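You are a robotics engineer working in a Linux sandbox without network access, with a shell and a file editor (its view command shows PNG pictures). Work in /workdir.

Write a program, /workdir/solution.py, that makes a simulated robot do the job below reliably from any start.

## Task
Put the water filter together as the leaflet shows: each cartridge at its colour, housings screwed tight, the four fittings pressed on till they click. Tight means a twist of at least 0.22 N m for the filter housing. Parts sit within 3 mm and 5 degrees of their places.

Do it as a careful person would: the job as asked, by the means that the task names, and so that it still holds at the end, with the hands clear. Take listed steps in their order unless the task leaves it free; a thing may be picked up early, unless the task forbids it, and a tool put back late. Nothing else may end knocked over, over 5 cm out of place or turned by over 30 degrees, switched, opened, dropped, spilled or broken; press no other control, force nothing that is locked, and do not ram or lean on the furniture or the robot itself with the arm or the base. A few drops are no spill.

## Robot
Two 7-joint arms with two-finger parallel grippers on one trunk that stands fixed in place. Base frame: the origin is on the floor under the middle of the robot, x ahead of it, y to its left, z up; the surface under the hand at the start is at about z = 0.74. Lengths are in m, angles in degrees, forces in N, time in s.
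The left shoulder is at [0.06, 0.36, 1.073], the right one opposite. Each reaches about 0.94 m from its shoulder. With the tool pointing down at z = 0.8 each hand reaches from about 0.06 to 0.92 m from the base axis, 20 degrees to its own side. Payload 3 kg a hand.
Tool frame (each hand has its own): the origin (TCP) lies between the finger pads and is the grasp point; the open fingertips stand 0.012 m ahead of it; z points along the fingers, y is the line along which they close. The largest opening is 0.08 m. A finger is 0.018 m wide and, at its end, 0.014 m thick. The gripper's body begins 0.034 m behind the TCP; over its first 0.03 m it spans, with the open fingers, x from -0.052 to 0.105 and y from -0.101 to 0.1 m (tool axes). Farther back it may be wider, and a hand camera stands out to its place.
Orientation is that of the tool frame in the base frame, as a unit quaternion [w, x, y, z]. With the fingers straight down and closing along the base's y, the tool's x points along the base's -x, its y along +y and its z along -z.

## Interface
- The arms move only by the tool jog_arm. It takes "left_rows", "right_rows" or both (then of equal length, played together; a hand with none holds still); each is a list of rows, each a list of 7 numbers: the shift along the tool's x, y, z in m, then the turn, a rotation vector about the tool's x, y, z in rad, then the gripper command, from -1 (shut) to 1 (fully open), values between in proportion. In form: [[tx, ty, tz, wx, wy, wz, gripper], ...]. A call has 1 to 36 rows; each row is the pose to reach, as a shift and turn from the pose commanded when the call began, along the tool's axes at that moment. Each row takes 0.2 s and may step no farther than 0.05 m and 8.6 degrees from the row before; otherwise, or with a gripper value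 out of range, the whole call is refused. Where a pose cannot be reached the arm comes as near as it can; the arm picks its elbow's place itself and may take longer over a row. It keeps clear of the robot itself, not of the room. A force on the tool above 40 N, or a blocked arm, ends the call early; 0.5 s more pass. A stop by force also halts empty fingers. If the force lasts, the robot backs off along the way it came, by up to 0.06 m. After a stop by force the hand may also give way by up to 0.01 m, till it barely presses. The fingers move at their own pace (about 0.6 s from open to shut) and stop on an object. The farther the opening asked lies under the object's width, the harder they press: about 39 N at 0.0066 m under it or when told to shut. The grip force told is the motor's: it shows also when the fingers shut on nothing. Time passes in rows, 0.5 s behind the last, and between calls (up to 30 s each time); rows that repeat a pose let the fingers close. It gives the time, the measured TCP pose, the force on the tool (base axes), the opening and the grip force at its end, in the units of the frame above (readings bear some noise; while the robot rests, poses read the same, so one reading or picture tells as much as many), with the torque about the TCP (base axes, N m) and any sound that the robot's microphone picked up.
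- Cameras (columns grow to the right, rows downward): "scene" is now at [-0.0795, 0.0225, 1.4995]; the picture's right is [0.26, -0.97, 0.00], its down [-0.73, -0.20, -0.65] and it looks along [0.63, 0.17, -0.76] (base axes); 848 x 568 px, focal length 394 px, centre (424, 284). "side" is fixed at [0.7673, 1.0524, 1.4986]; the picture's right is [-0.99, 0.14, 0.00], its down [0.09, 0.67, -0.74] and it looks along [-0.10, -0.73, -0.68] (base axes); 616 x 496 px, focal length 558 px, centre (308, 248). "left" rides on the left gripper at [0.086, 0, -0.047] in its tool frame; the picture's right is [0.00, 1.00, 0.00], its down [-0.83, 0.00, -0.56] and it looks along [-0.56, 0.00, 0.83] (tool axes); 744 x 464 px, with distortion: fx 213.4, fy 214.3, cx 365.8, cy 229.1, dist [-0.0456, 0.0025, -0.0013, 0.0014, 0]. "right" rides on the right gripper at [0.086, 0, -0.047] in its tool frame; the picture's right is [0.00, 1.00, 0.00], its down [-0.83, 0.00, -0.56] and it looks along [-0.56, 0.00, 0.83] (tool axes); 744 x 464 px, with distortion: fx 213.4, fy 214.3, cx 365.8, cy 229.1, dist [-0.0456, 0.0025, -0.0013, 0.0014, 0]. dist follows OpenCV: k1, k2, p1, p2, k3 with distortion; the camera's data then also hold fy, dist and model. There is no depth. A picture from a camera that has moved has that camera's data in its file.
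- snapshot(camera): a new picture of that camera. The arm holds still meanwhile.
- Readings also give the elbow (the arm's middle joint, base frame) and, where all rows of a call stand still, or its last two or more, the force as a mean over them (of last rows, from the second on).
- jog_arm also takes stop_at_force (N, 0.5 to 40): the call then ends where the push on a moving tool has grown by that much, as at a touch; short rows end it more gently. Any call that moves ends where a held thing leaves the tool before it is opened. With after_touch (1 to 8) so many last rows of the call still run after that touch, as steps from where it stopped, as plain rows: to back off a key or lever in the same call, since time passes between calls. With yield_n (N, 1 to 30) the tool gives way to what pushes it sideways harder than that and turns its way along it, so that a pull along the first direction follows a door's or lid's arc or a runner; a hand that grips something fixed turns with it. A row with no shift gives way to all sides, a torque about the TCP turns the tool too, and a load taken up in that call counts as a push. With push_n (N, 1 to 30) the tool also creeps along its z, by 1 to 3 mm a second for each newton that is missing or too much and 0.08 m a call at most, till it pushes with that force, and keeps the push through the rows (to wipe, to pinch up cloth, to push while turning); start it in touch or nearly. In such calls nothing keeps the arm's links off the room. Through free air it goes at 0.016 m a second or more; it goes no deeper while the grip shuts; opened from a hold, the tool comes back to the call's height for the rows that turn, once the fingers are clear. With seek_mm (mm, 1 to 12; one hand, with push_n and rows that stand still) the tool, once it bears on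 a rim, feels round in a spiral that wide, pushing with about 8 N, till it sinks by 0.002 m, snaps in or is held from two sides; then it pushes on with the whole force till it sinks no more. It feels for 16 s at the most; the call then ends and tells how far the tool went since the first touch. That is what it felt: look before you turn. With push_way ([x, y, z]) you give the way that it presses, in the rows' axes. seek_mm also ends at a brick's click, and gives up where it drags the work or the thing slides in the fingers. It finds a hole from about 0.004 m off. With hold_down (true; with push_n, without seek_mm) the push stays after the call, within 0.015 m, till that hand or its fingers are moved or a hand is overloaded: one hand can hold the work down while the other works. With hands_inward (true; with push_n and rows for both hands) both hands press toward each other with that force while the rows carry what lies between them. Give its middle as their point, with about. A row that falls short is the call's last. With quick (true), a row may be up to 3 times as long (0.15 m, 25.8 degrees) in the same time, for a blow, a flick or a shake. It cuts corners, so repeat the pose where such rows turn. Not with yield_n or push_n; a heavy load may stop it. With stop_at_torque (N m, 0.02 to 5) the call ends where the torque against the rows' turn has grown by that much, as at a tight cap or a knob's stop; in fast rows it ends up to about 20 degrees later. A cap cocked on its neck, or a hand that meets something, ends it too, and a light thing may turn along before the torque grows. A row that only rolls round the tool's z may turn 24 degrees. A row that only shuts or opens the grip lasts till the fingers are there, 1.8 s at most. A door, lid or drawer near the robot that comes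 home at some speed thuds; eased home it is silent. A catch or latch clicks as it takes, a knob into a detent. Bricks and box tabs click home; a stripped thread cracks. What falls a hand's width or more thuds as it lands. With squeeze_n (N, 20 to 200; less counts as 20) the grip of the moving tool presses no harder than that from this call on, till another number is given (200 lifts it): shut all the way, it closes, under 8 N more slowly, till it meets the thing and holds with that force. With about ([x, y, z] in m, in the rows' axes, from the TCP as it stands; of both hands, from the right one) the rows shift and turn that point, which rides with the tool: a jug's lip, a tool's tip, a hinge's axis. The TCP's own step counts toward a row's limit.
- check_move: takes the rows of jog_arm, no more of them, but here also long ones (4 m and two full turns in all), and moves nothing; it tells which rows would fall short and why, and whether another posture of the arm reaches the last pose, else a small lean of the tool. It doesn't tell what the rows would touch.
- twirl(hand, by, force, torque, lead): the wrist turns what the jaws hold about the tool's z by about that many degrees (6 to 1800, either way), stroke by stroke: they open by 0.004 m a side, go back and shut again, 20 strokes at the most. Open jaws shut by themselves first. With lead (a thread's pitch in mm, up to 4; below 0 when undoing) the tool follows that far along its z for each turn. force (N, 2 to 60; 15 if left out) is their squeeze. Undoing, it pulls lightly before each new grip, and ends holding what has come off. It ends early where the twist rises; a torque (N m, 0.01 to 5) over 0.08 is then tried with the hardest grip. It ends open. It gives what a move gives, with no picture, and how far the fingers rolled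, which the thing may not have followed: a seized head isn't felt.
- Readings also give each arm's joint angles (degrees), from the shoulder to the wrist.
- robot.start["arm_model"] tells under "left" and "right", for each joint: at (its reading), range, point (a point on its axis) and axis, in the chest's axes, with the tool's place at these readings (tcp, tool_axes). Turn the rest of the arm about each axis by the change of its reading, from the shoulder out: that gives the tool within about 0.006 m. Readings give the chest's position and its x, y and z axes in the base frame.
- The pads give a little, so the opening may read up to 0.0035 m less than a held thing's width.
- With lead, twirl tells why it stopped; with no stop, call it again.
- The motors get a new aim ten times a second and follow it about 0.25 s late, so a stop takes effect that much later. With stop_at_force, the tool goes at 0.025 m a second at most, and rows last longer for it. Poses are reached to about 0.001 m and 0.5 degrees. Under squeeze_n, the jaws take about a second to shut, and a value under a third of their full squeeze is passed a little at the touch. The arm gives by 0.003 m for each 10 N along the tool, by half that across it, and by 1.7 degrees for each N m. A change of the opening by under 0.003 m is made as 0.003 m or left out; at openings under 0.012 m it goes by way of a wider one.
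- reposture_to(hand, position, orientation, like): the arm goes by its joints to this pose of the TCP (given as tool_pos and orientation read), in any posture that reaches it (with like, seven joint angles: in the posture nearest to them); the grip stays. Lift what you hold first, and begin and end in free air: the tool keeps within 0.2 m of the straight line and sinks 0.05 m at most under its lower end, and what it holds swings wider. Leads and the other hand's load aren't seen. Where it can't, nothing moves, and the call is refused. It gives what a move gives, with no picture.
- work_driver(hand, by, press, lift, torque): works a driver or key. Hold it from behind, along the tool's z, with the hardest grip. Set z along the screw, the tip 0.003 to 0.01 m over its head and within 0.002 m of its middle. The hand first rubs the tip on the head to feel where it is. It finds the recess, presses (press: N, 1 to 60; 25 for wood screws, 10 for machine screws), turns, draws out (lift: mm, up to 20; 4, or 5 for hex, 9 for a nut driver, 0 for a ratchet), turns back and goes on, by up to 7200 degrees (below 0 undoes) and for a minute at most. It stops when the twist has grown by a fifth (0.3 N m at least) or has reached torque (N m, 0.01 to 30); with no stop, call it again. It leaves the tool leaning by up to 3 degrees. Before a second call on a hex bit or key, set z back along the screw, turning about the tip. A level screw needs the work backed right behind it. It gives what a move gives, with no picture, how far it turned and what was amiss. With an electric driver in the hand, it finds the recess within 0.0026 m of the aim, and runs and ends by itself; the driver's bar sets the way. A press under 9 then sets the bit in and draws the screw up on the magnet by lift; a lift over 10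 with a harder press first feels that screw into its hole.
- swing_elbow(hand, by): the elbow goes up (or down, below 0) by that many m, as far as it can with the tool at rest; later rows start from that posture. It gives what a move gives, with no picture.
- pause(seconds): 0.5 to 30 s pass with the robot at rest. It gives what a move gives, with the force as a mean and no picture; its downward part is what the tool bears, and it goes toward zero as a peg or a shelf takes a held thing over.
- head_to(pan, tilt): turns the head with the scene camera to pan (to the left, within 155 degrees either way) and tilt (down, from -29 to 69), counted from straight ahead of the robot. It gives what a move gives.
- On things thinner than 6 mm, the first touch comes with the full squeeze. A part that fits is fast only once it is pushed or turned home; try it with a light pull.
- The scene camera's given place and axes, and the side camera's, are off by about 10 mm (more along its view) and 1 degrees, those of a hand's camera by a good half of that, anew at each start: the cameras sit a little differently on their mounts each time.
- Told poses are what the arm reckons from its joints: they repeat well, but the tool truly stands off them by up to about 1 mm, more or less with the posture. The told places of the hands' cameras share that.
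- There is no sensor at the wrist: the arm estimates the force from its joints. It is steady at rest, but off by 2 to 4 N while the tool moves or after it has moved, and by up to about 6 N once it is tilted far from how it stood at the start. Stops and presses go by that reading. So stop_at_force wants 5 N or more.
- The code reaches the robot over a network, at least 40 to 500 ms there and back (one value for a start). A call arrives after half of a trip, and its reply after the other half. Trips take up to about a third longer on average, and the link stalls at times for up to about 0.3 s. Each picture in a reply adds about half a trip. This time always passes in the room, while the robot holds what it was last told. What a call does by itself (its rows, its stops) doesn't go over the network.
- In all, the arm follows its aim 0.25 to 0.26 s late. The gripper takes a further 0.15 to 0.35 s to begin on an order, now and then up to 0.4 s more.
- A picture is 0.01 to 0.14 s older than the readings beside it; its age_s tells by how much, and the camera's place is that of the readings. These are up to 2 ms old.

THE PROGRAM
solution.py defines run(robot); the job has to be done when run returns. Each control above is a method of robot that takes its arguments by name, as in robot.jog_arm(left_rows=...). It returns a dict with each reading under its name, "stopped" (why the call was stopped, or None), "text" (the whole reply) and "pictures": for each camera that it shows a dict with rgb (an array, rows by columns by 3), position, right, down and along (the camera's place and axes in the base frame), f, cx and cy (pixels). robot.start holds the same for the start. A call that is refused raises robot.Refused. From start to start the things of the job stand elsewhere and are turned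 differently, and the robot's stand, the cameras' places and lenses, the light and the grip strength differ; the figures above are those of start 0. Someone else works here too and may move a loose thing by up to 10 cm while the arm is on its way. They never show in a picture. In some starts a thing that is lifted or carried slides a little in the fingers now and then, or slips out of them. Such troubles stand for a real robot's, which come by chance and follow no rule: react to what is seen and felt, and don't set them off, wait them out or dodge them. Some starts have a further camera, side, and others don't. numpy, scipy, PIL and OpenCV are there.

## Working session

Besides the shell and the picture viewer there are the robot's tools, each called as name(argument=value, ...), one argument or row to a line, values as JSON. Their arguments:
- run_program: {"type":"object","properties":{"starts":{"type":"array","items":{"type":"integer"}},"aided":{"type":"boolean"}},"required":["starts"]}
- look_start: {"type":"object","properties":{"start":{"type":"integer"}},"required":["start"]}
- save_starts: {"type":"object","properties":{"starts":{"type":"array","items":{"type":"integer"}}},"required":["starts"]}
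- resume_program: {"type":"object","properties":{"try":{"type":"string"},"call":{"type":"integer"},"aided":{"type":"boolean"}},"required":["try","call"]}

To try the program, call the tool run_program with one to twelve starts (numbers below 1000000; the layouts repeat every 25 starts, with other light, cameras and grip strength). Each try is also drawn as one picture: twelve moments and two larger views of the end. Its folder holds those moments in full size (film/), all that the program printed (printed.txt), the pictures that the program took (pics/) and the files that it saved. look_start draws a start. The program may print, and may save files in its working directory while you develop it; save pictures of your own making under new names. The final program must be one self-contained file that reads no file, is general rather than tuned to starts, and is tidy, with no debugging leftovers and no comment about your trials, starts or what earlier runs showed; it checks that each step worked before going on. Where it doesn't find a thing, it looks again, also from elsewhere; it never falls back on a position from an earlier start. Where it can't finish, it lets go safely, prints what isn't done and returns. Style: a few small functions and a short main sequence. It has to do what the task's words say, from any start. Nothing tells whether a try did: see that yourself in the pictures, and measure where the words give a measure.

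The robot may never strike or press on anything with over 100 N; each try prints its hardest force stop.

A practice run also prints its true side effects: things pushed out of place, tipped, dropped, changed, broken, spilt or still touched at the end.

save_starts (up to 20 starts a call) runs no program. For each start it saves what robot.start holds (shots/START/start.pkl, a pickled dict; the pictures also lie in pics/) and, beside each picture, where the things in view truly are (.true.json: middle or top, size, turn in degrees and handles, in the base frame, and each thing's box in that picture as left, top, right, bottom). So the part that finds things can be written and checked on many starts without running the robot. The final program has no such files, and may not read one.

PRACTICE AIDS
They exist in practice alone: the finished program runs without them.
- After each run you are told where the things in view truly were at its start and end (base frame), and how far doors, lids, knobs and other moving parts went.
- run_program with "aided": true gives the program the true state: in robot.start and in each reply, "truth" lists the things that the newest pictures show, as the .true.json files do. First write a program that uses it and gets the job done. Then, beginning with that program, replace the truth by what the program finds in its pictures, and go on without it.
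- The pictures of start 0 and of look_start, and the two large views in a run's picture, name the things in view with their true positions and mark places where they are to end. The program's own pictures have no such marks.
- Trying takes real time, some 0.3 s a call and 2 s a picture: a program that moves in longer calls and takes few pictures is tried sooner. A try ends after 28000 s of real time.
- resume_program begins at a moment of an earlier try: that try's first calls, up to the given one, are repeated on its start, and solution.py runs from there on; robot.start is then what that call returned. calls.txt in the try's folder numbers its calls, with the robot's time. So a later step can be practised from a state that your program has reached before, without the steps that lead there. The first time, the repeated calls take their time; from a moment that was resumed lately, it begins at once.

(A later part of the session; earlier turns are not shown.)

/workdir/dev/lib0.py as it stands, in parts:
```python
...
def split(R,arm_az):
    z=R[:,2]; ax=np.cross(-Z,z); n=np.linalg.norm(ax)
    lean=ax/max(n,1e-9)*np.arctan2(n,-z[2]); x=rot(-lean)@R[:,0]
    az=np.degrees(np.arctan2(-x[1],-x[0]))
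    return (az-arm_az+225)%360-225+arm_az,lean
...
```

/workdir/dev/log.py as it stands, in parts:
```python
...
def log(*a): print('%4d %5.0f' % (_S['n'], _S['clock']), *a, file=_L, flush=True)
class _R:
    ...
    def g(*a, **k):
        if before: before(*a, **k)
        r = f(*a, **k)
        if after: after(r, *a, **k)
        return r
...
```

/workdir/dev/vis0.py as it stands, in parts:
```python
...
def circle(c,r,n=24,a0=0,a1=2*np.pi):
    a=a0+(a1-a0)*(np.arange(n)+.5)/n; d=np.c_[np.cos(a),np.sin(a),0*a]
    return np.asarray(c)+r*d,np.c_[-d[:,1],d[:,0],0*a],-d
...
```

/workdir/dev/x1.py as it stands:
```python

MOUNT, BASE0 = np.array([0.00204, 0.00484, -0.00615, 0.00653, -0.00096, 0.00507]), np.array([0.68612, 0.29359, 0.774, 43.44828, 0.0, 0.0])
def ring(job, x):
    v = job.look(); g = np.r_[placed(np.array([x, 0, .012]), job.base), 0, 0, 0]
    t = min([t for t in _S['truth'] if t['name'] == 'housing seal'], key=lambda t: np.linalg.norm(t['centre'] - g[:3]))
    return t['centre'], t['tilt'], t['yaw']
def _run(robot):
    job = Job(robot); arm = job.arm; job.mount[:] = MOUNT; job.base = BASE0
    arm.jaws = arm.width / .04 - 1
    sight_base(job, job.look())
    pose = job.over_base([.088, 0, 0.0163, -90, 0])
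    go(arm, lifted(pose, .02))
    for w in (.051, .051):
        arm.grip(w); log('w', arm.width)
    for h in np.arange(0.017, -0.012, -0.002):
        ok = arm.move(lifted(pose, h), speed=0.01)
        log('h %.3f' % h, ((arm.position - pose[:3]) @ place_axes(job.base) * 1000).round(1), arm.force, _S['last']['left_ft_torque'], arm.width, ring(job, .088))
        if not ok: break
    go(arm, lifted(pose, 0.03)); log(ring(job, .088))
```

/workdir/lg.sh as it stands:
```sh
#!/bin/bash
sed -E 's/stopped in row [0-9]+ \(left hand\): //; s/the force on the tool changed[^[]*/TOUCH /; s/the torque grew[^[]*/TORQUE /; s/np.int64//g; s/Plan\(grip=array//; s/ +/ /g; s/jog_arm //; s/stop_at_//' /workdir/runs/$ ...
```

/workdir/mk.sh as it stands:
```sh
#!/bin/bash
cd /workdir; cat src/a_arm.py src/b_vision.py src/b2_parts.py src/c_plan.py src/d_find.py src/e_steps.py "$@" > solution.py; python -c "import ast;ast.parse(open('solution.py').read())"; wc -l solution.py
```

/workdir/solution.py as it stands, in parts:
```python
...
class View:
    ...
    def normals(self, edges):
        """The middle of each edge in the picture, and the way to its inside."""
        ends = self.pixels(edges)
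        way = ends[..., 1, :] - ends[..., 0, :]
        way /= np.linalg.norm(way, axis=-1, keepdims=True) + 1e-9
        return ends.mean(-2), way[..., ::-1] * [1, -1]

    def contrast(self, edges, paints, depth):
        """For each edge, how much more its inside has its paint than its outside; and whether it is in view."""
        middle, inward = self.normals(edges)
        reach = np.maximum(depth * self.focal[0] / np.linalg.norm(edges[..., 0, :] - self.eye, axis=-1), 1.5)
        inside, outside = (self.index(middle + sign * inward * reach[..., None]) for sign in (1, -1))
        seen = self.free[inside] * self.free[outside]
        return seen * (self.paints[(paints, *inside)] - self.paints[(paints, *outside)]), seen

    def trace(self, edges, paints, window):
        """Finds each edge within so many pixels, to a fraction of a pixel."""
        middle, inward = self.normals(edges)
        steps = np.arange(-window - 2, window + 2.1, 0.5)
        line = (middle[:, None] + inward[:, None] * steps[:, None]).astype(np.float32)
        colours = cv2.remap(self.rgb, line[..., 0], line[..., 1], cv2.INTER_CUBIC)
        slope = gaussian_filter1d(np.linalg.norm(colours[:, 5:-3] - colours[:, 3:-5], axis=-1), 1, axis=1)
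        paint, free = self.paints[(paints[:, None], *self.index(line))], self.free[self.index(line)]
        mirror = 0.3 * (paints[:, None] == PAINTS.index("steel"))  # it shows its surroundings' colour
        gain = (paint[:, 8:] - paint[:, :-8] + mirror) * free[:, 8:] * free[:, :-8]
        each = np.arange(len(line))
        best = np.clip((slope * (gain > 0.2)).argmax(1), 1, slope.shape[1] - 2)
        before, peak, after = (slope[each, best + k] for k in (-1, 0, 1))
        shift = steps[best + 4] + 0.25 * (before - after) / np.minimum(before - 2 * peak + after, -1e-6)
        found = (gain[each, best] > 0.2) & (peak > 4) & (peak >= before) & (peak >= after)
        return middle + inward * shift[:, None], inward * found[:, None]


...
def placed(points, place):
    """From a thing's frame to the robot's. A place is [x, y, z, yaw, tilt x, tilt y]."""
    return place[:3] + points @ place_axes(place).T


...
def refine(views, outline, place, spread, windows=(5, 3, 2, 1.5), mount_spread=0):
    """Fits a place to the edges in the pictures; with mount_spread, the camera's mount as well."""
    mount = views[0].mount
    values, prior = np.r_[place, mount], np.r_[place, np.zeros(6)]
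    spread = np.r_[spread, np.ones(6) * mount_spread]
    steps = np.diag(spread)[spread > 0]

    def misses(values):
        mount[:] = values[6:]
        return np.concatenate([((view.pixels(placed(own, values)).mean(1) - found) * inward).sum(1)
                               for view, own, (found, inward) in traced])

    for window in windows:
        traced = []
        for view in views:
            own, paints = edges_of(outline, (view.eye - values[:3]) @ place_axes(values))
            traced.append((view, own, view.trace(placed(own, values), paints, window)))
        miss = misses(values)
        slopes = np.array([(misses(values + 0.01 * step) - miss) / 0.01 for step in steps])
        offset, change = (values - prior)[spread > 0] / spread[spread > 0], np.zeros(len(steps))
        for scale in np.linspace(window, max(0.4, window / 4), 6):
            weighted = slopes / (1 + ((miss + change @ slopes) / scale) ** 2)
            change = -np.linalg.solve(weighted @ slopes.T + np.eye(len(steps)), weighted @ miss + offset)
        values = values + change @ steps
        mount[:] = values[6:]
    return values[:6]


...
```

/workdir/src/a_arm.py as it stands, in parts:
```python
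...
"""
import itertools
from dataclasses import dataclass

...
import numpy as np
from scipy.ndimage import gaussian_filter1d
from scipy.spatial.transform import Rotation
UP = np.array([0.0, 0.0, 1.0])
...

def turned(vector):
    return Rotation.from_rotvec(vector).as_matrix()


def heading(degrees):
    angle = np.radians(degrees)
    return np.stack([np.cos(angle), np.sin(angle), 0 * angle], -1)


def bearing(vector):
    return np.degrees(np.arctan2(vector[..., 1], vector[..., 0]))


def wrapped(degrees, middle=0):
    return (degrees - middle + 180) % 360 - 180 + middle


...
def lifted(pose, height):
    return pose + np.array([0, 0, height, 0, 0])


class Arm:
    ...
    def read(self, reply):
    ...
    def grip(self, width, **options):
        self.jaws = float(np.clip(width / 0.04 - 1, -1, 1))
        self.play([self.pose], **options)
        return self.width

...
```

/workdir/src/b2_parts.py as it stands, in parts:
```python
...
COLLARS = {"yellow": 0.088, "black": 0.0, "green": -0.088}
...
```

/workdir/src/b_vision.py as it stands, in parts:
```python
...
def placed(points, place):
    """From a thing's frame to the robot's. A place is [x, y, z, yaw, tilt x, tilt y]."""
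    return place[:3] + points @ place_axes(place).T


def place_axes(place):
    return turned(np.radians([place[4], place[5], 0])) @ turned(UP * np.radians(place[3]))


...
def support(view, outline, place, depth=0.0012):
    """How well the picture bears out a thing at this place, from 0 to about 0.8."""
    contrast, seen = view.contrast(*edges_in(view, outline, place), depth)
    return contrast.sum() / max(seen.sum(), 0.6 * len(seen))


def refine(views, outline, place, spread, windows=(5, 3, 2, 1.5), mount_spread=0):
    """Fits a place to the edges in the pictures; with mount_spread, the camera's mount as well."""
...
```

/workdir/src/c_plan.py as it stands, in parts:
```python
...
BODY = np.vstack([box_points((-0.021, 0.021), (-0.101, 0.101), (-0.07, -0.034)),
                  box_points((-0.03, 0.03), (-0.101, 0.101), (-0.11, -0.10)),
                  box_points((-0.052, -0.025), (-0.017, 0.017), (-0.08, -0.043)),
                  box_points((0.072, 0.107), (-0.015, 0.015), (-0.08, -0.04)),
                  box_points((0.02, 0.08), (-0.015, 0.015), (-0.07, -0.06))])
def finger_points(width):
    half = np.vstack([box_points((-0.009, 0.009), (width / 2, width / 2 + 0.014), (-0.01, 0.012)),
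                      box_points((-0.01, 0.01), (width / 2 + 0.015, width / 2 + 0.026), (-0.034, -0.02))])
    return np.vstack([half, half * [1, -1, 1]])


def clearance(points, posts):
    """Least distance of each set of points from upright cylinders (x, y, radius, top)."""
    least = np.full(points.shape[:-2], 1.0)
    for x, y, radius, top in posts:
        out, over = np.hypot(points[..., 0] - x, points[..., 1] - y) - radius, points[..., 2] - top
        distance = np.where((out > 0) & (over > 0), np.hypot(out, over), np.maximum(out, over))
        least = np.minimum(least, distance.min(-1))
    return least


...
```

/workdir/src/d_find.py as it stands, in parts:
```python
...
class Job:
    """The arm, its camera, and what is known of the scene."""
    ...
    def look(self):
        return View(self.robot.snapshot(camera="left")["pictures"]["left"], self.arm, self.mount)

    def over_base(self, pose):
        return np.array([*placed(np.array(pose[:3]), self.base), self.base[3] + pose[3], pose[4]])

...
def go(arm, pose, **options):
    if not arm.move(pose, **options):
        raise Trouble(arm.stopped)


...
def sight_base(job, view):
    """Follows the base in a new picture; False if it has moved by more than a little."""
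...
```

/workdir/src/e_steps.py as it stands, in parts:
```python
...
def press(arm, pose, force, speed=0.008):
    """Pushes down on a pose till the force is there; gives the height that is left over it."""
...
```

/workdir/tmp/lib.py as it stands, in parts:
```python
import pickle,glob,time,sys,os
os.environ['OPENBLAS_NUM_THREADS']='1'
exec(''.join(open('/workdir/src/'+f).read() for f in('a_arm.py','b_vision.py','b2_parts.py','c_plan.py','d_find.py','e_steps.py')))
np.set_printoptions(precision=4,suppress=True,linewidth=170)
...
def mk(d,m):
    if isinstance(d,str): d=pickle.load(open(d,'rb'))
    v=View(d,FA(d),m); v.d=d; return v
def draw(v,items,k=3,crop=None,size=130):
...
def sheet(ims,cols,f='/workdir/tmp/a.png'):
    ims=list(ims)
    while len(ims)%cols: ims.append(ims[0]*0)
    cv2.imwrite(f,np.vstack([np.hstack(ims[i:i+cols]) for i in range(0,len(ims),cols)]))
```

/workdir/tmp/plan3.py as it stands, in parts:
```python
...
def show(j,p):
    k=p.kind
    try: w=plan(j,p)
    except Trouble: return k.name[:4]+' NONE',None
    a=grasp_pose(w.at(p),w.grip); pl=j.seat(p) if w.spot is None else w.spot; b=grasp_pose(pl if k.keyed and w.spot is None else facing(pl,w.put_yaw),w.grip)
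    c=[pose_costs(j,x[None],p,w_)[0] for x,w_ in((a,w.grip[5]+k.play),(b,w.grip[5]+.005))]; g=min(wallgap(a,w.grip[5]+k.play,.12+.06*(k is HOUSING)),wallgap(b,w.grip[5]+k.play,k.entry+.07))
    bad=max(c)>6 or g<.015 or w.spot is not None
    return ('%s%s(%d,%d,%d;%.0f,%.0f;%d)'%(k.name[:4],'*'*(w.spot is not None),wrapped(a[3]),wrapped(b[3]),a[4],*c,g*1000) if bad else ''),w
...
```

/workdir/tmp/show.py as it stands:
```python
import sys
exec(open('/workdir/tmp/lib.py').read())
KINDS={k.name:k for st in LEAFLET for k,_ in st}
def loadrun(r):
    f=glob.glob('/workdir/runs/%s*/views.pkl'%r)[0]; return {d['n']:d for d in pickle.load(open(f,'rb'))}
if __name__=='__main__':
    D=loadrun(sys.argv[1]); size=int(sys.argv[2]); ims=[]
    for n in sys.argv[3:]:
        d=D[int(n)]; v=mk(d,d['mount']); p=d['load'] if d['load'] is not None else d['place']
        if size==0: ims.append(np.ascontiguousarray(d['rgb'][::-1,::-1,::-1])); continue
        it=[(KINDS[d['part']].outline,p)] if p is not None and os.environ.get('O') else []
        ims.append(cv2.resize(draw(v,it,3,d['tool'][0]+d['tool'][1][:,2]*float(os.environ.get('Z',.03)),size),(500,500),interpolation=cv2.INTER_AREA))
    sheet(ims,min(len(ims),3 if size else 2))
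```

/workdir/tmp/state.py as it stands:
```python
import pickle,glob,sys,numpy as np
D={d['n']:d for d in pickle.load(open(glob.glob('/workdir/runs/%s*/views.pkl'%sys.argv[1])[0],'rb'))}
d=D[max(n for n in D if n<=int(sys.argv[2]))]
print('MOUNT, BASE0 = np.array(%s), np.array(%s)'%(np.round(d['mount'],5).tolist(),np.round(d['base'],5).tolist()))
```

View /workdir/tmp/a.png

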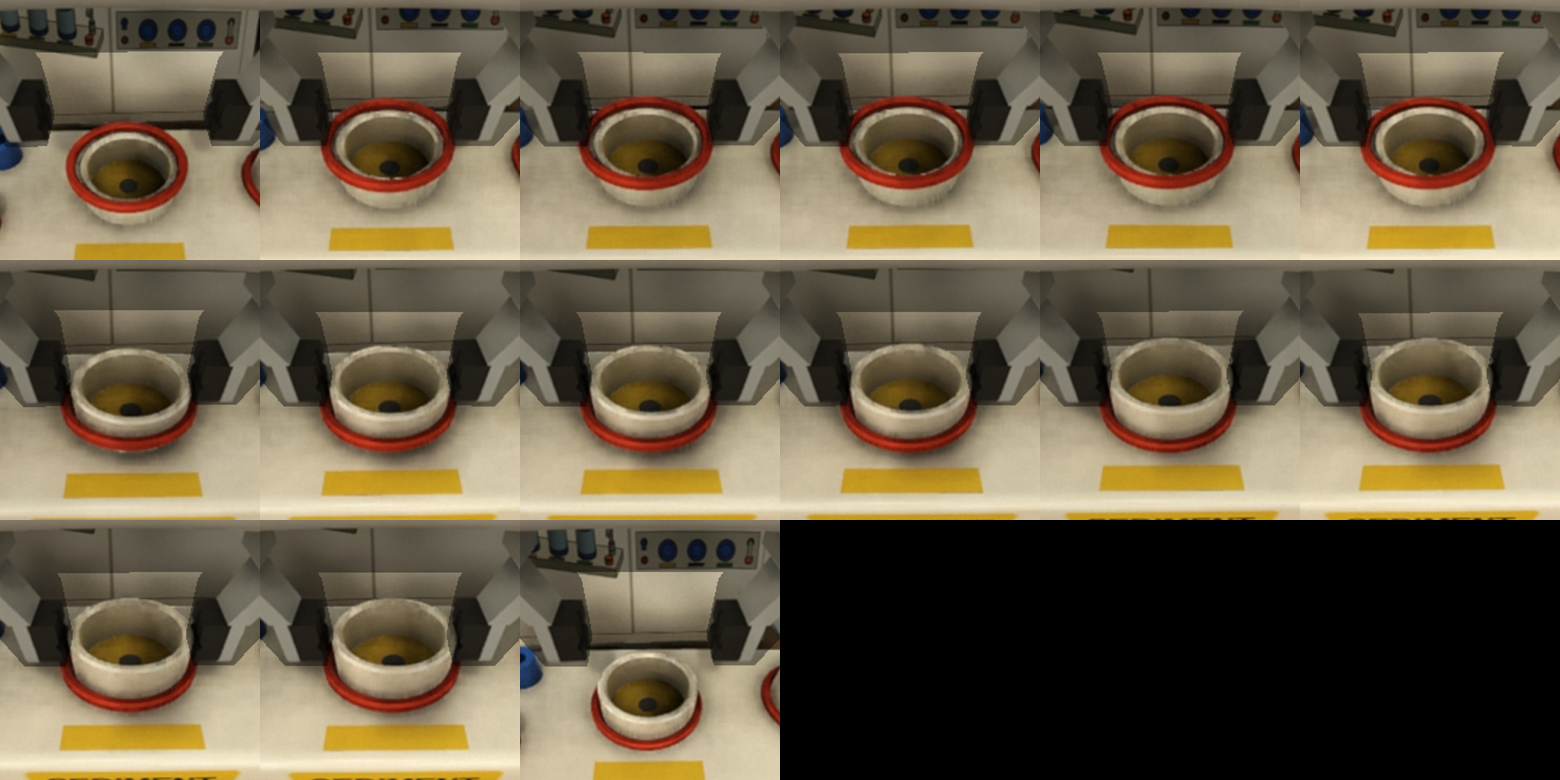

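```bash
cd /workdir; cat > dev/x_ring.py <<'E'
def ring(job, x):
    v = job.look(); g = np.r_[placed(np.array([x, 0, .012]), job.base), 0, 0, 0]
    p = refine([v], seal_outline, g, [.004, .004, .004, 0, 10, 10], (12, 8, 6, 4, 2, 1.5, 1.5))
    t = min([t for t in _S['truth'] if t['name'] == 'housing seal'], key=lambda t: np.linalg.norm(t['centre'] - g[:3]))
    log('ring', ((p - g)[:3] @ place_axes(job.base) * 1000).round(1), p[4:].round(1), round(float(support(v, seal_outline, p)), 2), t['centre'], t['tilt'])
    return p
def _run(robot):
    job = Job(robot); arm = job.arm; job.mount[:] = MOUNT; job.base = BASE0
    arm.jaws = arm.width / .04 - 1
    sight_base(job, job.look())
    x = min(COLLARS.values(), key=lambda x: abs(x - ((arm.position - job.base[:3]) @ place_axes(job.base))[0]))
    p = ring(job, x)
    az = wrapped(2 * (bearing(place_axes(p)[:, 2]) + 90 - job.base[3] + 90)) / 2 - 90
    pose = job.over_base([x, 0, 0.0163, az, 0]); log('az', az)
    go(arm, lifted(pose, .028))
    arm.grip(.042); press(arm, lifted(pose, .01), 34, .012); log(arm.width)
    go(arm, lifted(pose, .028)); ring(job, x)
    arm.grip(.051); press(arm, pose, 34, .012); log(arm.width)
    go(arm, lifted(pose, 0.03)); ring(job, x)
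E
(echo; python tmp/state.py 025_start21 83; cat dev/x_ring.py) > dev/x1.py; ./mk.sh dev/log.py dev/x1.py
```

```text
1041 solution.py
```

resume_program(
  try="025_start21",
  call=83,
  aided=true,
)

```text
start 21: the program ran to its end; ended at 162 s after 11 calls; force stops 0; side effects: wf seal2 on the floor; picture: runs/029_start21/film.png
truly, at the start (base frame, m): filter base middle [0.683, 0.268, 0.765], turned -140.0 degrees; housing seal middle [0.58, 0.387, 0.758], turned -141.0 degrees; sediment cartridge middle [0.836, 0.501, 0.785], turned -119.0 degrees; housing seal middle [0.518, 0.337, 0.758], turned -141.0 degrees; carbon cartridge middle [0.894, 0.555, 0.785], turned -140.0 degrees; housing seal middle [0.456, 0.286, 0.758], turned -141.0 degrees; mineral cartridge middle [0.946, 0.518, 0.785], turned -115.0 degrees; filter housing middle [0.512, 0.09, 0.794], turned -167.0 degrees; filter housing middle [0.379, 0.19, 0.794], turned -123.0 degrees; filter housing middle [0.435, 0.047, 0.794], turned -141.0 degrees; spout middle [0.817, 0.615, 0.801], turned -144.0 degrees; tap knob middle [0.695, 0.503, 0.758], turned -144.0 degrees; inlet elbow middle [0.777, 0.569, 0.766], turned -144.0 degrees; drain stopper middle [0.735, 0.533, 0.762], turned -144.0 degrees; feeder leaflet middle [0.651, -0.015, 0.873], turned 45.0 degrees; seal board middle [0.518, 0.337, 0.749], turned -141.0 degrees
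truly, at the end (base frame, m): filter base middle [0.683, 0.268, 0.765], turned -140.0 degrees; housing seal middle [0.687, 0.271, 0.776], turned -151.0 degrees; sediment cartridge middle [0.836, 0.501, 0.785], turned -119.0 degrees; housing seal middle [0.62, 0.214, 0.776], turned 178.0 degrees; carbon cartridge middle [0.894, 0.555, 0.785], turned -140.0 degrees; housing seal middle [1.324, -0.55, 0.028], turned -54.0 degrees; mineral cartridge middle [0.946, 0.518, 0.785], turned -115.0 degrees; filter housing middle [0.512, 0.09, 0.794], turned -167.0 degrees; filter housing middle [0.379, 0.19, 0.794], turned -123.0 degrees; filter housing middle [0.435, 0.047, 0.794], turned -141.0 degrees; spout middle [0.817, 0.615, 0.801], turned -144.0 degrees; tap knob middle [0.695, 0.503, 0.758], turned -144.0 degrees; inlet elbow middle [0.777, 0.569, 0.766], turned -144.0 degrees; drain stopper middle [0.735, 0.533, 0.762], turned -144.0 degrees; seal board middle [0.521, 0.338, 0.749], turned -141.0 degrees; water filter leaflet middle [0.961, 0.298, 0.873], turned -135.0 degrees
fitted 0
```

```bash
cd /workdir; ./lg.sh 029 160 | grep -v sight | head -60; (echo; python tmp/state.py 025_start14 37; cat dev/x_ring.py) > dev/x1.py; ./mk.sh dev/log.py dev/x1.py
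```

```text
 1 0 base True [ 0.6863 0.2713 0.774 40.5539] sup 0.52 err [0.3 0.7 0. ] yaw 0.6 tilt 0
 2 0 ring [ 1.3 -0.5 -0.3] [-2.7 19.8] 0.57 [0.687, 0.271, 0.786] 20
 2 0 az -122.8053362390811
 5 152 {'force': 34} TOUCH [] [0.6879 0.2713 0.8021] [0.1, 0.6, 5.4] 0.042
 5 152 press 34 left 1.8 [0.1 0.6 5.4]
 5 152 0.042
 7 153 ring [ 0.4 -0.1 -1.6] [-2. 8.] 0.56 [0.686, 0.271, 0.784] 8
 9 160 {'force': 34} TOUCH [] [0.6875 0.271 0.791 ] [-0.4, -1.2, 3.6] 0.0511
 9 160 press 34 left 0.7 [-0.4 -1.2 3.6]
 9 160 0.0511
 11 161 MOVED housing seal [0.687, 0.271, 0.776] -151.0 0 from [0.687, 0.271, 0.786]
 11 161 ring [ 1.1 1. -4.7] [-7.1 2.8] 0.44 [0.687, 0.271, 0.776] 0
1041 solution.py
```

resume_program(
  try="025_start14",
  call=37,
  aided=true,
)

```text
start 14: the program ran to its end; ended at 71 s after 11 calls; force stops 0; side effects: none; picture: runs/030_start14/film.png
truly, at the start (base frame, m): filter base middle [0.683, 0.292, 0.765], turned -137.0 degrees; housing seal middle [0.608, 0.384, 0.758], turned -152.0 degrees; sediment cartridge middle [0.82, 0.483, 0.785], turned -128.0 degrees; housing seal middle [0.537, 0.346, 0.758], turned -152.0 degrees; carbon cartridge middle [0.927, 0.619, 0.785], turned -145.0 degrees; housing seal middle [0.467, 0.308, 0.758], turned -152.0 degrees; mineral cartridge middle [0.951, 0.495, 0.785], turned -137.0 degrees; filter housing middle [0.49, 0.023, 0.794], turned -136.0 degrees; filter housing middle [0.386, 0.175, 0.794], turned -117.0 degrees; filter housing middle [0.375, 0.062, 0.794], turned -123.0 degrees; spout middle [0.825, 0.671, 0.801], turned -136.0 degrees; tap knob middle [0.719, 0.544, 0.758], turned -136.0 degrees; inlet elbow middle [0.791, 0.62, 0.766], turned -136.0 degrees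; drain stopper middle [0.755, 0.578, 0.762], turned -136.0 degrees; feeder leaflet middle [0.651, -0.015, 0.873], turned 45.0 degrees; seal board middle [0.537, 0.346, 0.749], turned -152.0 degrees
truly, at the end (base frame, m): filter base middle [0.683, 0.292, 0.765], turned -137.0 degrees; housing seal middle [0.609, 0.384, 0.758], turned -151.0 degrees; sediment cartridge middle [0.82, 0.483, 0.785], turned -128.0 degrees; housing seal middle [0.539, 0.345, 0.758], turned -151.0 degrees; carbon cartridge middle [0.927, 0.619, 0.785], turned -145.0 degrees; housing seal middle [0.686, 0.295, 0.776], turned -169.0 degrees; mineral cartridge middle [0.951, 0.495, 0.785], turned -137.0 degrees; filter housing middle [0.49, 0.023, 0.794], turned -136.0 degrees; filter housing middle [0.386, 0.175, 0.794], turned -117.0 degrees; filter housing middle [0.375, 0.062, 0.794], turned -123.0 degrees; spout middle [0.825, 0.671, 0.801], turned -136.0 degrees; tap knob middle [0.719, 0.544, 0.758], turned -136.0 degrees; inlet elbow middle [0.791, 0.62, 0.766], turned -136.0 degrees; drain stopper middle [0.755, 0.578, 0.762], turned -136.0 degrees; seal board middle [0.539, 0.345, 0.749], turned -150.0 degrees; water filter leaflet middle [0.961, 0.298, 0.873], turned -135.0 degrees
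fitted 0
```

```bash
cd /workdir; ./lg.sh 030 160 | grep -v sight | head -60
```

```text
 1 0 base True [ 0.6856 0.2936 0.774 43.4792] sup 0.51 err [-0.3 -1.1 0. ] yaw 0.5 tilt 0
 2 0 ring [ 0.2 -1.3 0.1] [16.3 11.1] 0.5 [0.686, 0.294, 0.786] 20
 2 0 az -9.30236480191627
 5 63 {'force': 34} TOUCH [] [0.687 0.2928 0.8021] [-0.3, -1.1, 5.2] 0.0422
 5 63 press 34 left 1.8 [-0.3 -1.1 5.2]
 5 63 0.0422
 7 64 ring [1.6 0.3 1.9] [-0.6 1.2] 0.67 [0.686, 0.295, 0.787] 1
 9 70 {'force': 34} TOUCH [] [0.687 0.2934 0.7908] [-1.3, -0.5, 4.7] 0.0511
 9 70 press 34 left 0.5 [-1.3 -0.5 4.7]
 9 70 0.0511
 11 71 MOVED housing seal [0.686, 0.295, 0.776] -169.0 0 from [0.686, 0.294, 0.786]
 11 71 ring [-0.6 1.6 -4. ] [ 6.1 -1.1] 0.42 [0.686, 0.295, 0.776] 0
```

```bash
cd /workdir; cat > tmp/pick.py <<'E'
exec(open('/workdir/tmp/show.py').read().split("if __name__")[0])
ims=[];px=int(os.environ.get('PX',380))
for a in sys.argv[1:]:
    r,ns=a.split(':'); D=loadrun(r)
    for n in ns.split(','):
        d=D[int(n)]; v=mk(d,d['mount']); p=d['load'] if d['load'] is not None else d['place']
        it=[(KINDS[d['part']].outline,p)] if p is not None and os.environ.get('O') else []
        ims.append(cv2.resize(draw(v,it,3,d['tool'][0]+d['tool'][1][:,2]*float(os.environ.get('Z',.015)),int(os.environ.get('S',190))),(px,px),interpolation=cv2.INTER_AREA))
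sheet(ims,int(os.environ.get('C',4)))
E
python tmp/pick.py 025_start0:145,164,202,329,354,407,432 025_start4:345,368,378,404 025_start21:497
```

```text
(no output)
```

View /workdir/tmp/a.png

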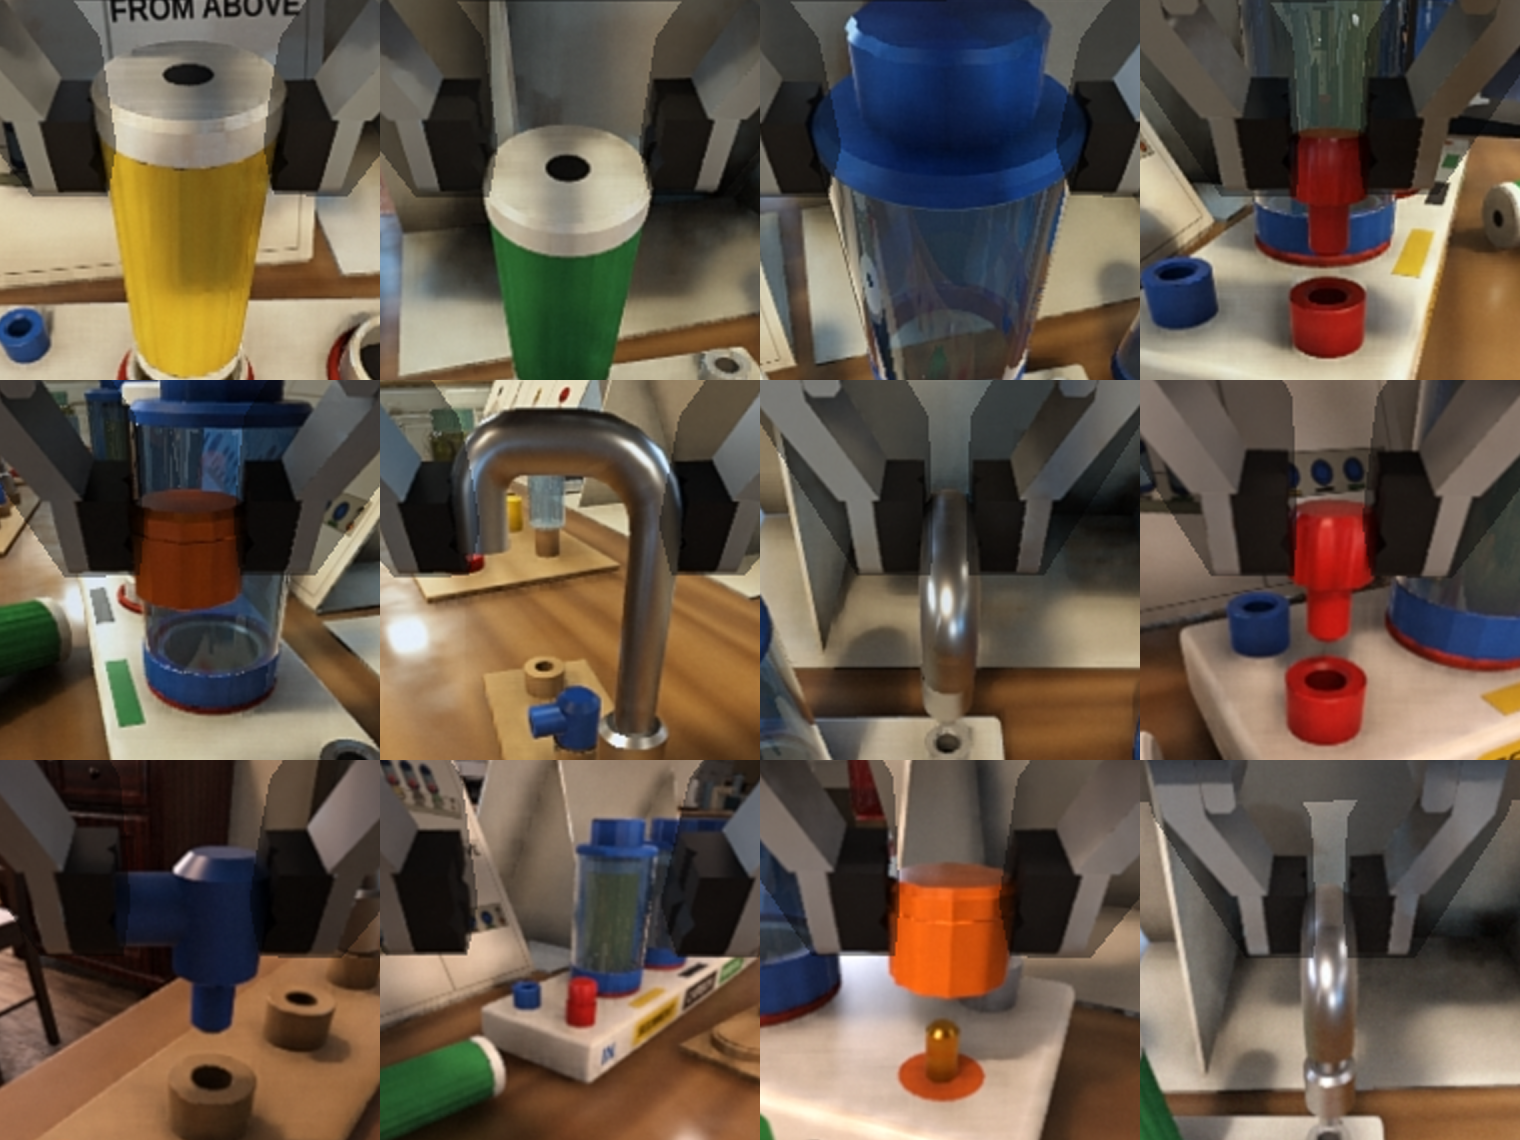

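```bash
cd /workdir; cp -r src src_v1; cat > src/b_vision.py <<'E'

# ---------------------------------------------------------------- seeing

# Hues as log(R/G), log(G/B) after white balance.
HUES = {"yellow": (0.15, 1.13), "green": (-0.8, 0.57), "orange": (0.68, 1.1), "red": (1.4, 0.08),
        "rubber": (1.05, 0.3), "blue": (-0.68, -0.68)}
PAINTS = list(HUES) + ["black", "white", "steel"]
STEEL = PAINTS.index("steel")


def paint_maps(rgb):
    """How likely each pixel is to have each paint."""
    def hues(image):
        return -np.diff(np.log(image + 0.04), axis=-1)

    sample = rgb[::4, ::4].reshape(-1, 3)
    sample = sample[np.linalg.norm(hues(sample / 255) - 0.05, axis=-1) < 0.2]
    white = np.median(sample[sample[:, 1] >= np.percentile(sample[:, 1], 75)], 0)
    hue, light = hues(rgb / white), (rgb / white).max(-1)
    maps = {"steel": np.exp(-(hue ** 2).sum(-1) / 0.2)}
    for name, centre in HUES.items():
        centre = np.float32(centre)
        deeper = np.maximum(hue @ centre / (centre @ centre), 1)
        maps[name] = np.exp(-((hue / deeper[..., None] - centre) ** 2).sum(-1) / 0.2)
    maps["black"] = np.clip((0.5 - light) / 0.25, 0, 1) * maps["steel"]
    maps["white"] = np.clip((light - 0.25) / 0.35, 0, 1) * maps["steel"] ** 2
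    return np.stack([maps[name] for name in PAINTS]).astype(np.float32)


def streak_map(rgb):
    """The way that the brightness changes at each pixel, as a complex number of twice its angle."""
    down, right = np.gradient(np.log(rgb + 10), axis=(0, 1))
    slope = right + 1j * down
    return (slope ** 2).sum(-1) / ((np.abs(slope) ** 2).sum(-1) + 0.006)


class View:
    """A picture of the hand camera. `mount` is how far the camera stands off its told place."""

    def __init__(self, picture, arm, mount):
        self.rgb, self.mount = picture["rgb"].astype(np.float32), mount
        self.told = np.array(picture["position"])
        self.told_axes = Rotation.from_matrix(np.c_[picture["right"], picture["down"], picture["along"]]).as_matrix()
        self.focal, self.centre = np.array([picture["f"], picture["fy"]]), np.array([picture["cx"], picture["cy"]])
        self.lens = picture["dist"]
        smooth = cv2.GaussianBlur(self.rgb, (0, 0), 0.7)
        self.paints, self.streaks = paint_maps(smooth), streak_map(smooth)
        self.free = np.pad(np.ones(np.array(smooth.shape[:2]) - 4, np.float32), 2)
        self.fingers = np.split(arm.position + finger_points(arm.width) @ arm.axes.T, 2)
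        self.free = self.without([arm.position + BODY[BODY[:, 0] < 0.025] @ arm.axes.T]).free

    def without(self, clouds):
        """The same picture, less what these clouds of points cover."""
        view = copy.copy(self)
        view.free = self.free.copy()
        for points in clouds:
            if ((points - self.eye) @ self.told_axes[:, 2]).min() > 0:
                cv2.fillConvexPoly(view.free, cv2.convexHull(self.pixels(points).astype(np.int32)), 0)
        return view

    @property
    def eye(self):
        return self.told + self.told_axes @ self.mount[:3]

    def pixels(self, points):
        seen = (points - self.eye) @ (self.told_axes @ turned(self.mount[3:]))
        x, y = np.moveaxis(seen[..., :2] / np.maximum(seen[..., 2:], 1e-3), -1, 0)
        k1, k2, p1, p2, k3 = self.lens
        r2 = np.minimum(x * x + y * y, 5)
        gain = 1 + r2 * (k1 + r2 * (k2 + r2 * k3))
        return np.stack([x * gain + 2 * p1 * x * y + p2 * (r2 + 2 * x * x),
                         y * gain + 2 * p2 * x * y + p1 * (r2 + 2 * y * y)], -1) * self.focal + self.centre

    def index(self, pixels):
        return tuple(np.clip(np.rint(pixels[..., k]), 0, self.free.shape[1 - k] - 1).astype(int) for k in (1, 0))

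    def normals(self, edges):
        """The middle of each edge in the picture, and the way to its inside."""
        ends = self.pixels(edges)
        return ends.mean(-2), unit(ends[..., 1, :] - ends[..., 0, :])[..., ::-1] * [1, -1]

    def contrast(self, edges, paints, depth):
        """For each edge, how much more its inside has its paint than its outside; and whether it is in view."""
        middle, inward = self.normals(edges)
        reach = np.maximum(depth * self.focal[0] / np.linalg.norm(edges[..., 0, :] - self.eye, axis=-1), 1.5)
        inside, outside = (self.index(middle + sign * inward * reach[..., None]) for sign in (1, -1))
        contrast = self.paints[(paints, *inside)] - self.paints[(paints, *outside)]
        if (paints == STEEL).any():  # it mirrors its surroundings, so its streaks tell more than its colour
            contrast = 0.4 * contrast + 0.6 * (self.streaks[self.index(middle)] * (inward @ [1, -1j]) ** 2).real
        seen = self.free[inside] * self.free[outside]
        return seen * contrast, seen

    def trace(self, edges, paints, window):
        """Finds each edge within so many pixels, to a fraction of a pixel."""
        middle, inward = self.normals(edges)
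        steps = np.arange(-window - 2, window + 2.1, 0.5)
        line = (middle[:, None] + inward[:, None] * steps[:, None]).astype(np.float32)
        colours = cv2.remap(self.rgb, line[..., 0], line[..., 1], cv2.INTER_CUBIC)
        slope = gaussian_filter1d(np.linalg.norm(colours[:, 5:-3] - colours[:, 3:-5], axis=-1), 1, axis=1)
        paint, free = self.paints[(paints[:, None], *self.index(line))], self.free[self.index(line)]
        gain = (paint[:, 8:] - paint[:, :-8] + 0.3 * (paints[:, None] == STEEL)) * free[:, 8:] * free[:, :-8]
        each = np.arange(len(line))
        best = np.clip((slope * (gain > 0.2)).argmax(1), 1, slope.shape[1] - 2)
        before, peak, after = (slope[each, best + k] for k in (-1, 0, 1))
        shift = steps[best + 4] + 0.25 * (before - after) / np.minimum(before - 2 * peak + after, -1e-6)
        found = (gain[each, best] > 0.2) & (peak > 4) & (peak >= before) & (peak >= after)
        return middle + inward * shift[:, None], inward * found[:, None]


class Shape:
    """Cylinders (paint, one end, other end, radius) and flat marks (paint, line anticlockwise round it)."""

    def __init__(self, cylinders, marks=()):
        paints, starts, ends, radii = zip(*cylinders)
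        self.paints = np.array([PAINTS.index(paint) if paint else -1 for paint in paints])
        self.starts, self.radii, spans = np.array(starts, float), np.array(radii), np.subtract(ends, starts)
        self.ways, self.lengths = unit(spans), np.linalg.norm(spans, axis=1)
        rims, cores = [], []
        for start, span, way, radius in zip(self.starts, spans, self.ways, radii):
            across, count = unit(np.cross(way, [0.3, 1, 0.1])), int(np.clip(radius / 0.0005, 8, 40))
            spokes = turned(np.arange(count)[:, None] * way * 2 * np.pi / count) @ across
            rims += [np.c_[end + radius * spokes, np.cross(way, spokes)] for end in (start, start + span)]
            count = int(np.clip(span @ way / 0.003, 1, 20))
            cores += [[*(start + span * (k + 0.5) / count), *way, radius] for k in range(count)]
        self.rims, self.cores = np.vstack(rims), np.array(cores)
        self.marks = [(edge, PAINTS.index(paint)) for paint, line in marks for edge in zip(line, line[1:])]

    def paint_at(self, eye, points):
        """The paint that the ray from the eye through each point meets first."""
        rays, offsets = (points - eye)[:, None], eye - self.starts
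        climb, level = (rays * self.ways).sum(-1) + 1e-12, (offsets * self.ways).sum(-1)
        rays, offsets = rays - climb[..., None] * self.ways, offsets - level[:, None] * self.ways
        a, b = (rays ** 2).sum(-1) + 1e-12, (rays * offsets).sum(-1)
        root = np.sqrt(np.maximum(b * b - a * ((offsets ** 2).sum(-1) - self.radii ** 2), 0))
        caps = np.array([-level / climb, (self.lengths - level) / climb])
        enter, leave = np.maximum((-b - root) / a, caps.min(0)), np.minimum((root - b) / a, caps.max(0))
        enter[enter >= leave] = np.inf
        return np.where(np.isfinite(enter).any(1), self.paints[enter.argmin(1)], -1)

    def outline(self, eye):
        """Seen from a point of its own frame: short edges that run anticlockwise round a paint, and that paint."""
        core, way, radius = self.cores[:, :3], self.cores[:, 3:6], self.cores[:, 6:]
        side = np.cross(core - eye, way)
        sine = np.minimum(radius / (np.linalg.norm(side, axis=1, keepdims=True) + 1e-9), 1)
        near, wide = core + radius * sine * np.cross(unit(side), way), radius * unit(side) * np.sqrt(1 - sine ** 2)
        points, ways = np.hsplit(np.vstack([self.rims, np.c_[near + wide, way], np.c_[near - wide, way]]), 2)
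        inward = np.cross(ways, unit(points - eye))
        left, right = (self.paint_at(eye, points + sign * 0.0002 * unit(inward)) for sign in (1, -1))
        keep = np.tile((left != right) & (np.linalg.norm(inward, axis=1) > 0.2), 2) & (np.r_[left, right] >= 0)
        edges = points[:, None] + ways[:, None] * [[-0.0005], [0.0005]]
        edges, paints = zip(*zip(np.r_[edges, edges[:, ::-1]][keep], np.r_[left, right][keep]), *self.marks)
        return np.array(edges), np.array(paints)


def place_axes(place):
    """A place is [x, y, z, yaw, tilt x, tilt y]: the thing is turned about its own axis, then tipped."""
    return turned(np.radians(place[..., [4, 5, 3]] * [1, 1, 0])) @ turned(UP * np.radians(place[..., 3:4]))


def placed(points, place):
    """From a thing's frame to the robot's."""
    return place[:3] + points @ place_axes(place).T


def support(views, shape, places, depth=0.0012, every=1, least_seen=0.6):
    """How well the pictures bear out a thing at each of these places, from 0 to about 0.8."""
    places = np.atleast_2d(places)
    axes, sums = place_axes(places), np.zeros((2, len(places)))
    for view in views:
        eyes = np.einsum("ni,nij->nj", view.eye - places[:, :3], axes)
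        sides = np.rint(unit(eyes) * 4) @ [1, 10, 100]
        for side in np.unique(sides):
            same = np.flatnonzero(sides == side)
            edges, paints = shape.outline(eyes[same].mean(0))
            for some in np.array_split(same, len(same) // 2000 + 1):
                moved = places[some, None, None, :3] + edges[::every] @ axes[some, None].swapaxes(-1, -2)
                sums[:, some] += np.mean(view.contrast(moved, paints[::every], depth), -1)
    return sums[0] / np.maximum(sums[1], least_seen)


def refine(views, shape, place, freedom, windows=(5, 3, 2, 1.5), mount_spread=np.zeros(6)):
    """Fits a place to the edges in the pictures; with mount_spread, the camera's mount as well.

    `freedom` is how far off each number of the place may be, or rows of changes that are as likely.
    """
    mount = views[0].mount
    values = np.r_[place, mount]
    steps = block_diag(np.diag(freedom) if np.ndim(freedom) == 1 else freedom, np.diag(mount_spread))
    steps = steps[steps.any(1)]
    offset = np.r_[np.zeros(6), mount] @ np.linalg.pinv(steps)

    def misses(values):
        mount[:] = values[6:]
        return np.concatenate([((view.pixels(placed(own, values[:6])).mean(1) - found) * inward).sum(1)
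                               for view, own, (found, inward) in traced])

    for window in windows:
        traced = []
        for view in views:
            own, paints = shape.outline((view.eye - values[:3]) @ place_axes(values))
            traced.append((view, own, view.trace(placed(own, values[:6]), paints, window)))
        miss, change = misses(values), np.zeros(len(steps))
        slopes = np.array([(misses(values + 0.01 * step) - miss) / 0.01 for step in steps])
        for scale in np.linspace(window, max(0.4, window / 4), 6):
            weighted = slopes / (1 + ((miss + change @ slopes) / scale) ** 2)
            change = -np.linalg.solve(weighted @ slopes.T + np.eye(len(steps)), weighted @ miss + offset)
        values, offset = values + change @ steps, offset + change
        mount[:] = values[6:]
    return values[:6]


def search(views, kind, middle, reach, postures):
    """Tries places [z, yaw, tilt x, tilt y] on a grid round a point; yields the best ones with their scores."""
    steps = np.arange(-reach, reach + 1e-6, kind.grain)
    grid = middle[:2] + np.stack(np.meshgrid(steps, steps), -1).reshape(-1, 2)
    places = []
    for view in views:
        close, found = grid[np.linalg.norm(grid - view.eye[:2], axis=1) < 0.5], []
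        for posture in postures:
            near = np.c_[close, np.zeros(len(close))]
            for paint, point in kind.marks:
                spots = view.index(view.pixels(near + placed(np.array(point), np.r_[0, 0, posture])))
                near = near[view.paints[PAINTS.index(paint)][spots] * view.free[spots] > 0.3]
            found.append(np.c_[near[:, :2], np.tile(posture, (len(near), 1))])
        found = np.vstack(found)
        places.append(found[np.argsort(-support([view], kind.shape, found, kind.grain, 7))[:600]] if len(found) else found)
    places = np.unique(np.vstack(places), axis=0)
    scores = support(views, kind.shape, places, kind.grain, 2, 0.8) if len(places) else []
    while len(places) and scores.max() > 0.08:
        best = places[scores.argmax()]
        yield best, scores.max()
        apart = np.linalg.norm(places[:, :2] - best[:2], axis=1) > 0.016
        places, scores = places[apart], scores[apart]

E
python - <<'E'
import re
s=open('/workdir/src/a_arm.py').read()
s=s.replace("import itertools\n","import copy\nimport itertools\n").replace("from scipy.ndimage","from scipy.linalg import block_diag\nfrom scipy.ndimage")
s=s.replace("def turned(vector):","def unit(vector):\n    return vector / (np.linalg.norm(vector, axis=-1, keepdims=True) + 1e-12)\n\n\ndef turned(vector):")
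open('/workdir/src/a_arm.py','w').write(s)
E
cat > tmp/shapes0.py <<'E'
def stack(*layers, x=0, y=0):
    return [(paint, [x, y, low], [x, y, high], radius) for paint, low, high, radius in layers]
def pipe(paint, line, radius):
    return [(paint, start, end, radius) for start, end in zip(line, line[1:])]
def mk_cart(paint,d): return Shape(stack(("white",d[0],d[1],d[2]),(paint,d[1],.09-d[1],d[3]),("white",.09-d[1],.09-d[0],d[2]),("black",d[0]-.0001,.0901-d[0],d[4])))
def mk_housing(d): return Shape(stack(("blue",d[0],d[1],d[2]),(None,d[1],d[3],d[7]),("blue",d[3],d[4],d[5]),("blue",d[4],d[8],d[6])))
def mk_stopper(d): return Shape(stack(("red",d[0],d[1],d[2]),("red",d[1],d[3],d[4])))
def mk_elbow(d): return Shape(stack(("blue",d[0],d[1],d[2]),("blue",d[1],d[3],d[4]),("blue",d[3],d[5],d[6]))+pipe("blue",[[0,0,d[7]],[d[8],0,d[7]]],d[9]))
def mk_knob(d): return Shape(stack(("orange",d[0],d[1],d[2]),("orange",d[1],d[3],d[4])))
def mk_seal(d): return Shape(pipe("rubber",d[0]*heading(np.linspace(0,360,31)),d[1]))
def mk_spout(d):
    bend=d[4]*heading(np.linspace(180,90,4))[:,[0,2,1]]
    line=np.vstack([[0,0,d[1]],[d[4],0,d[3]]+bend,[d[5]-d[4],0,d[3]]+bend[::-1]*[-1,1,1],[d[5],0,d[6]]])
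    return Shape(stack(("steel",0,d[0],.0045),("steel",d[0],d[1],d[2]))+pipe("steel",line,d[7]))
DIMS={'cartridge':[.0003,.008,.019,.0185,.0047],'housing':[.0005,.014,.0284,.0876,.0915,.0275,.0175,.0265,.1072],'stopper':[0.0003,.014,.0045,.0262,.0085],
'elbow':[.0003,.014,.0045,.033,.009,.036,.0062,.0257,.02,.0064],'knob':[0,.0172,.0122,.0188,.0113],'seal':[.0262,.0023],'spout':[.014,.033,.0094,.0875,.0134,.0368,.079,.0052]}
def make(name,d=None):
    k=name.split()[-1]; d=DIMS[k] if d is None else d
    return mk_cart(name.split()[0],d) if k=='cartridge' else globals()['mk_'+k](d)
E
cat > tmp/lib2.py <<'E'
import pickle,glob,time,sys,os
os.environ['OPENBLAS_NUM_THREADS']='1'
exec(''.join(open('/workdir/src/'+f).read() for f in('a_arm.py','b_vision.py')))
_s=open('/workdir/src_v1/c_plan.py').read(); exec(_s[:_s.index('def clearance')])
exec(open('/workdir/tmp/shapes0.py').read())
np.set_printoptions(precision=4,suppress=True,linewidth=170)
class FA:
    def __init__(s,d): s.position,s.axes=d['tool']; s.width=d['w']
def mk(d,m=None):
    v=View(d,FA(d),d['mount'] if m is None else m); v.d=d; return v
def loadrun(r):
    f=glob.glob('/workdir/runs/%s*/views.pkl'%r)[0]; return {d['n']:d for d in pickle.load(open(f,'rb'))}
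def draw(v,items,k=3,crop=None,size=130):
    im=cv2.resize((v.rgb*(.6+.4*v.free[...,None])).astype(np.uint8)[...,::-1],None,fx=k,fy=k,interpolation=cv2.INTER_CUBIC)
    for o,p in items:
        e,pt=o.outline((v.eye-p[:3])@place_axes(p)); e=placed(e,p); mid,inw=v.normals(e); f,ok=v.trace(e,pt,1.5)
        for q,n,g in zip(mid,inw,ok):
            P=lambda q:tuple(np.round((q+.5)*k-.5).astype(int).clip(-9999,9999).tolist())
            cv2.line(im,P(q),P(q+n*.8),(255,255,0),1); cv2.circle(im,P(q),1,(0,255,0) if g.any() else (255,0,255),-1)
    if crop is not None:
        c=(v.pixels(np.array(crop))*k).astype(int); s=size*k//2; im=np.pad(im,((s,s),(s,s),(0,0))); c=np.clip(c,0,np.array(im.shape[1::-1])-2*s); im=im[c[1]:c[1]+2*s,c[0]:c[0]+2*s]
    return im[::-1,::-1].copy()
def sheet(ims,cols,f='/workdir/tmp/a.png'):
    ims=list(ims)
    while len(ims)%cols: ims.append(ims[0]*0)
    cv2.imwrite(f,np.vstack([np.hstack(ims[i:i+cols]) for i in range(0,len(ims),cols)]))
E
cat > tmp/t1.py <<'E'
exec(open('/workdir/tmp/lib2.py').read())
ims=[]
for a in '025_start0:31,145,202,329,354,407,432 025_start4:368'.split():
    r,ns=a.split(':'); D=loadrun(r)
    for n in ns.split(','):
        d=D[int(n)]; v=mk(d); sh=make(d['part']); p=d['load']
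        t=time.time(); s=support([v],sh,p); print(d['part'],s,len(sh.outline(v.eye-p[:3])[0]),round(time.time()-t,3))
        c=placed(sh.cores[:,:3].mean(0),p); size=int(np.ptp(v.pixels(placed(sh.rims[:,:3],p)),axis=0).max()*1.4)
        ims.append(cv2.resize(draw(v,[(sh,p)],5,c,size),(390,390),interpolation=cv2.INTER_AREA))
sheet(ims,4)
E
python tmp/t1.py
```

```text
seal [0.4925] 153 0.008
yellow cartridge [0.6814] 185 0.003
housing [0.4394] 112 0.002
stopper [0.5796] 33 0.001
knob [0.3303] 42 0.002
spout [0.2709] 99 0.004
spout [0.3322] 124 0.003
elbow [0.2256] 53 0.002
```

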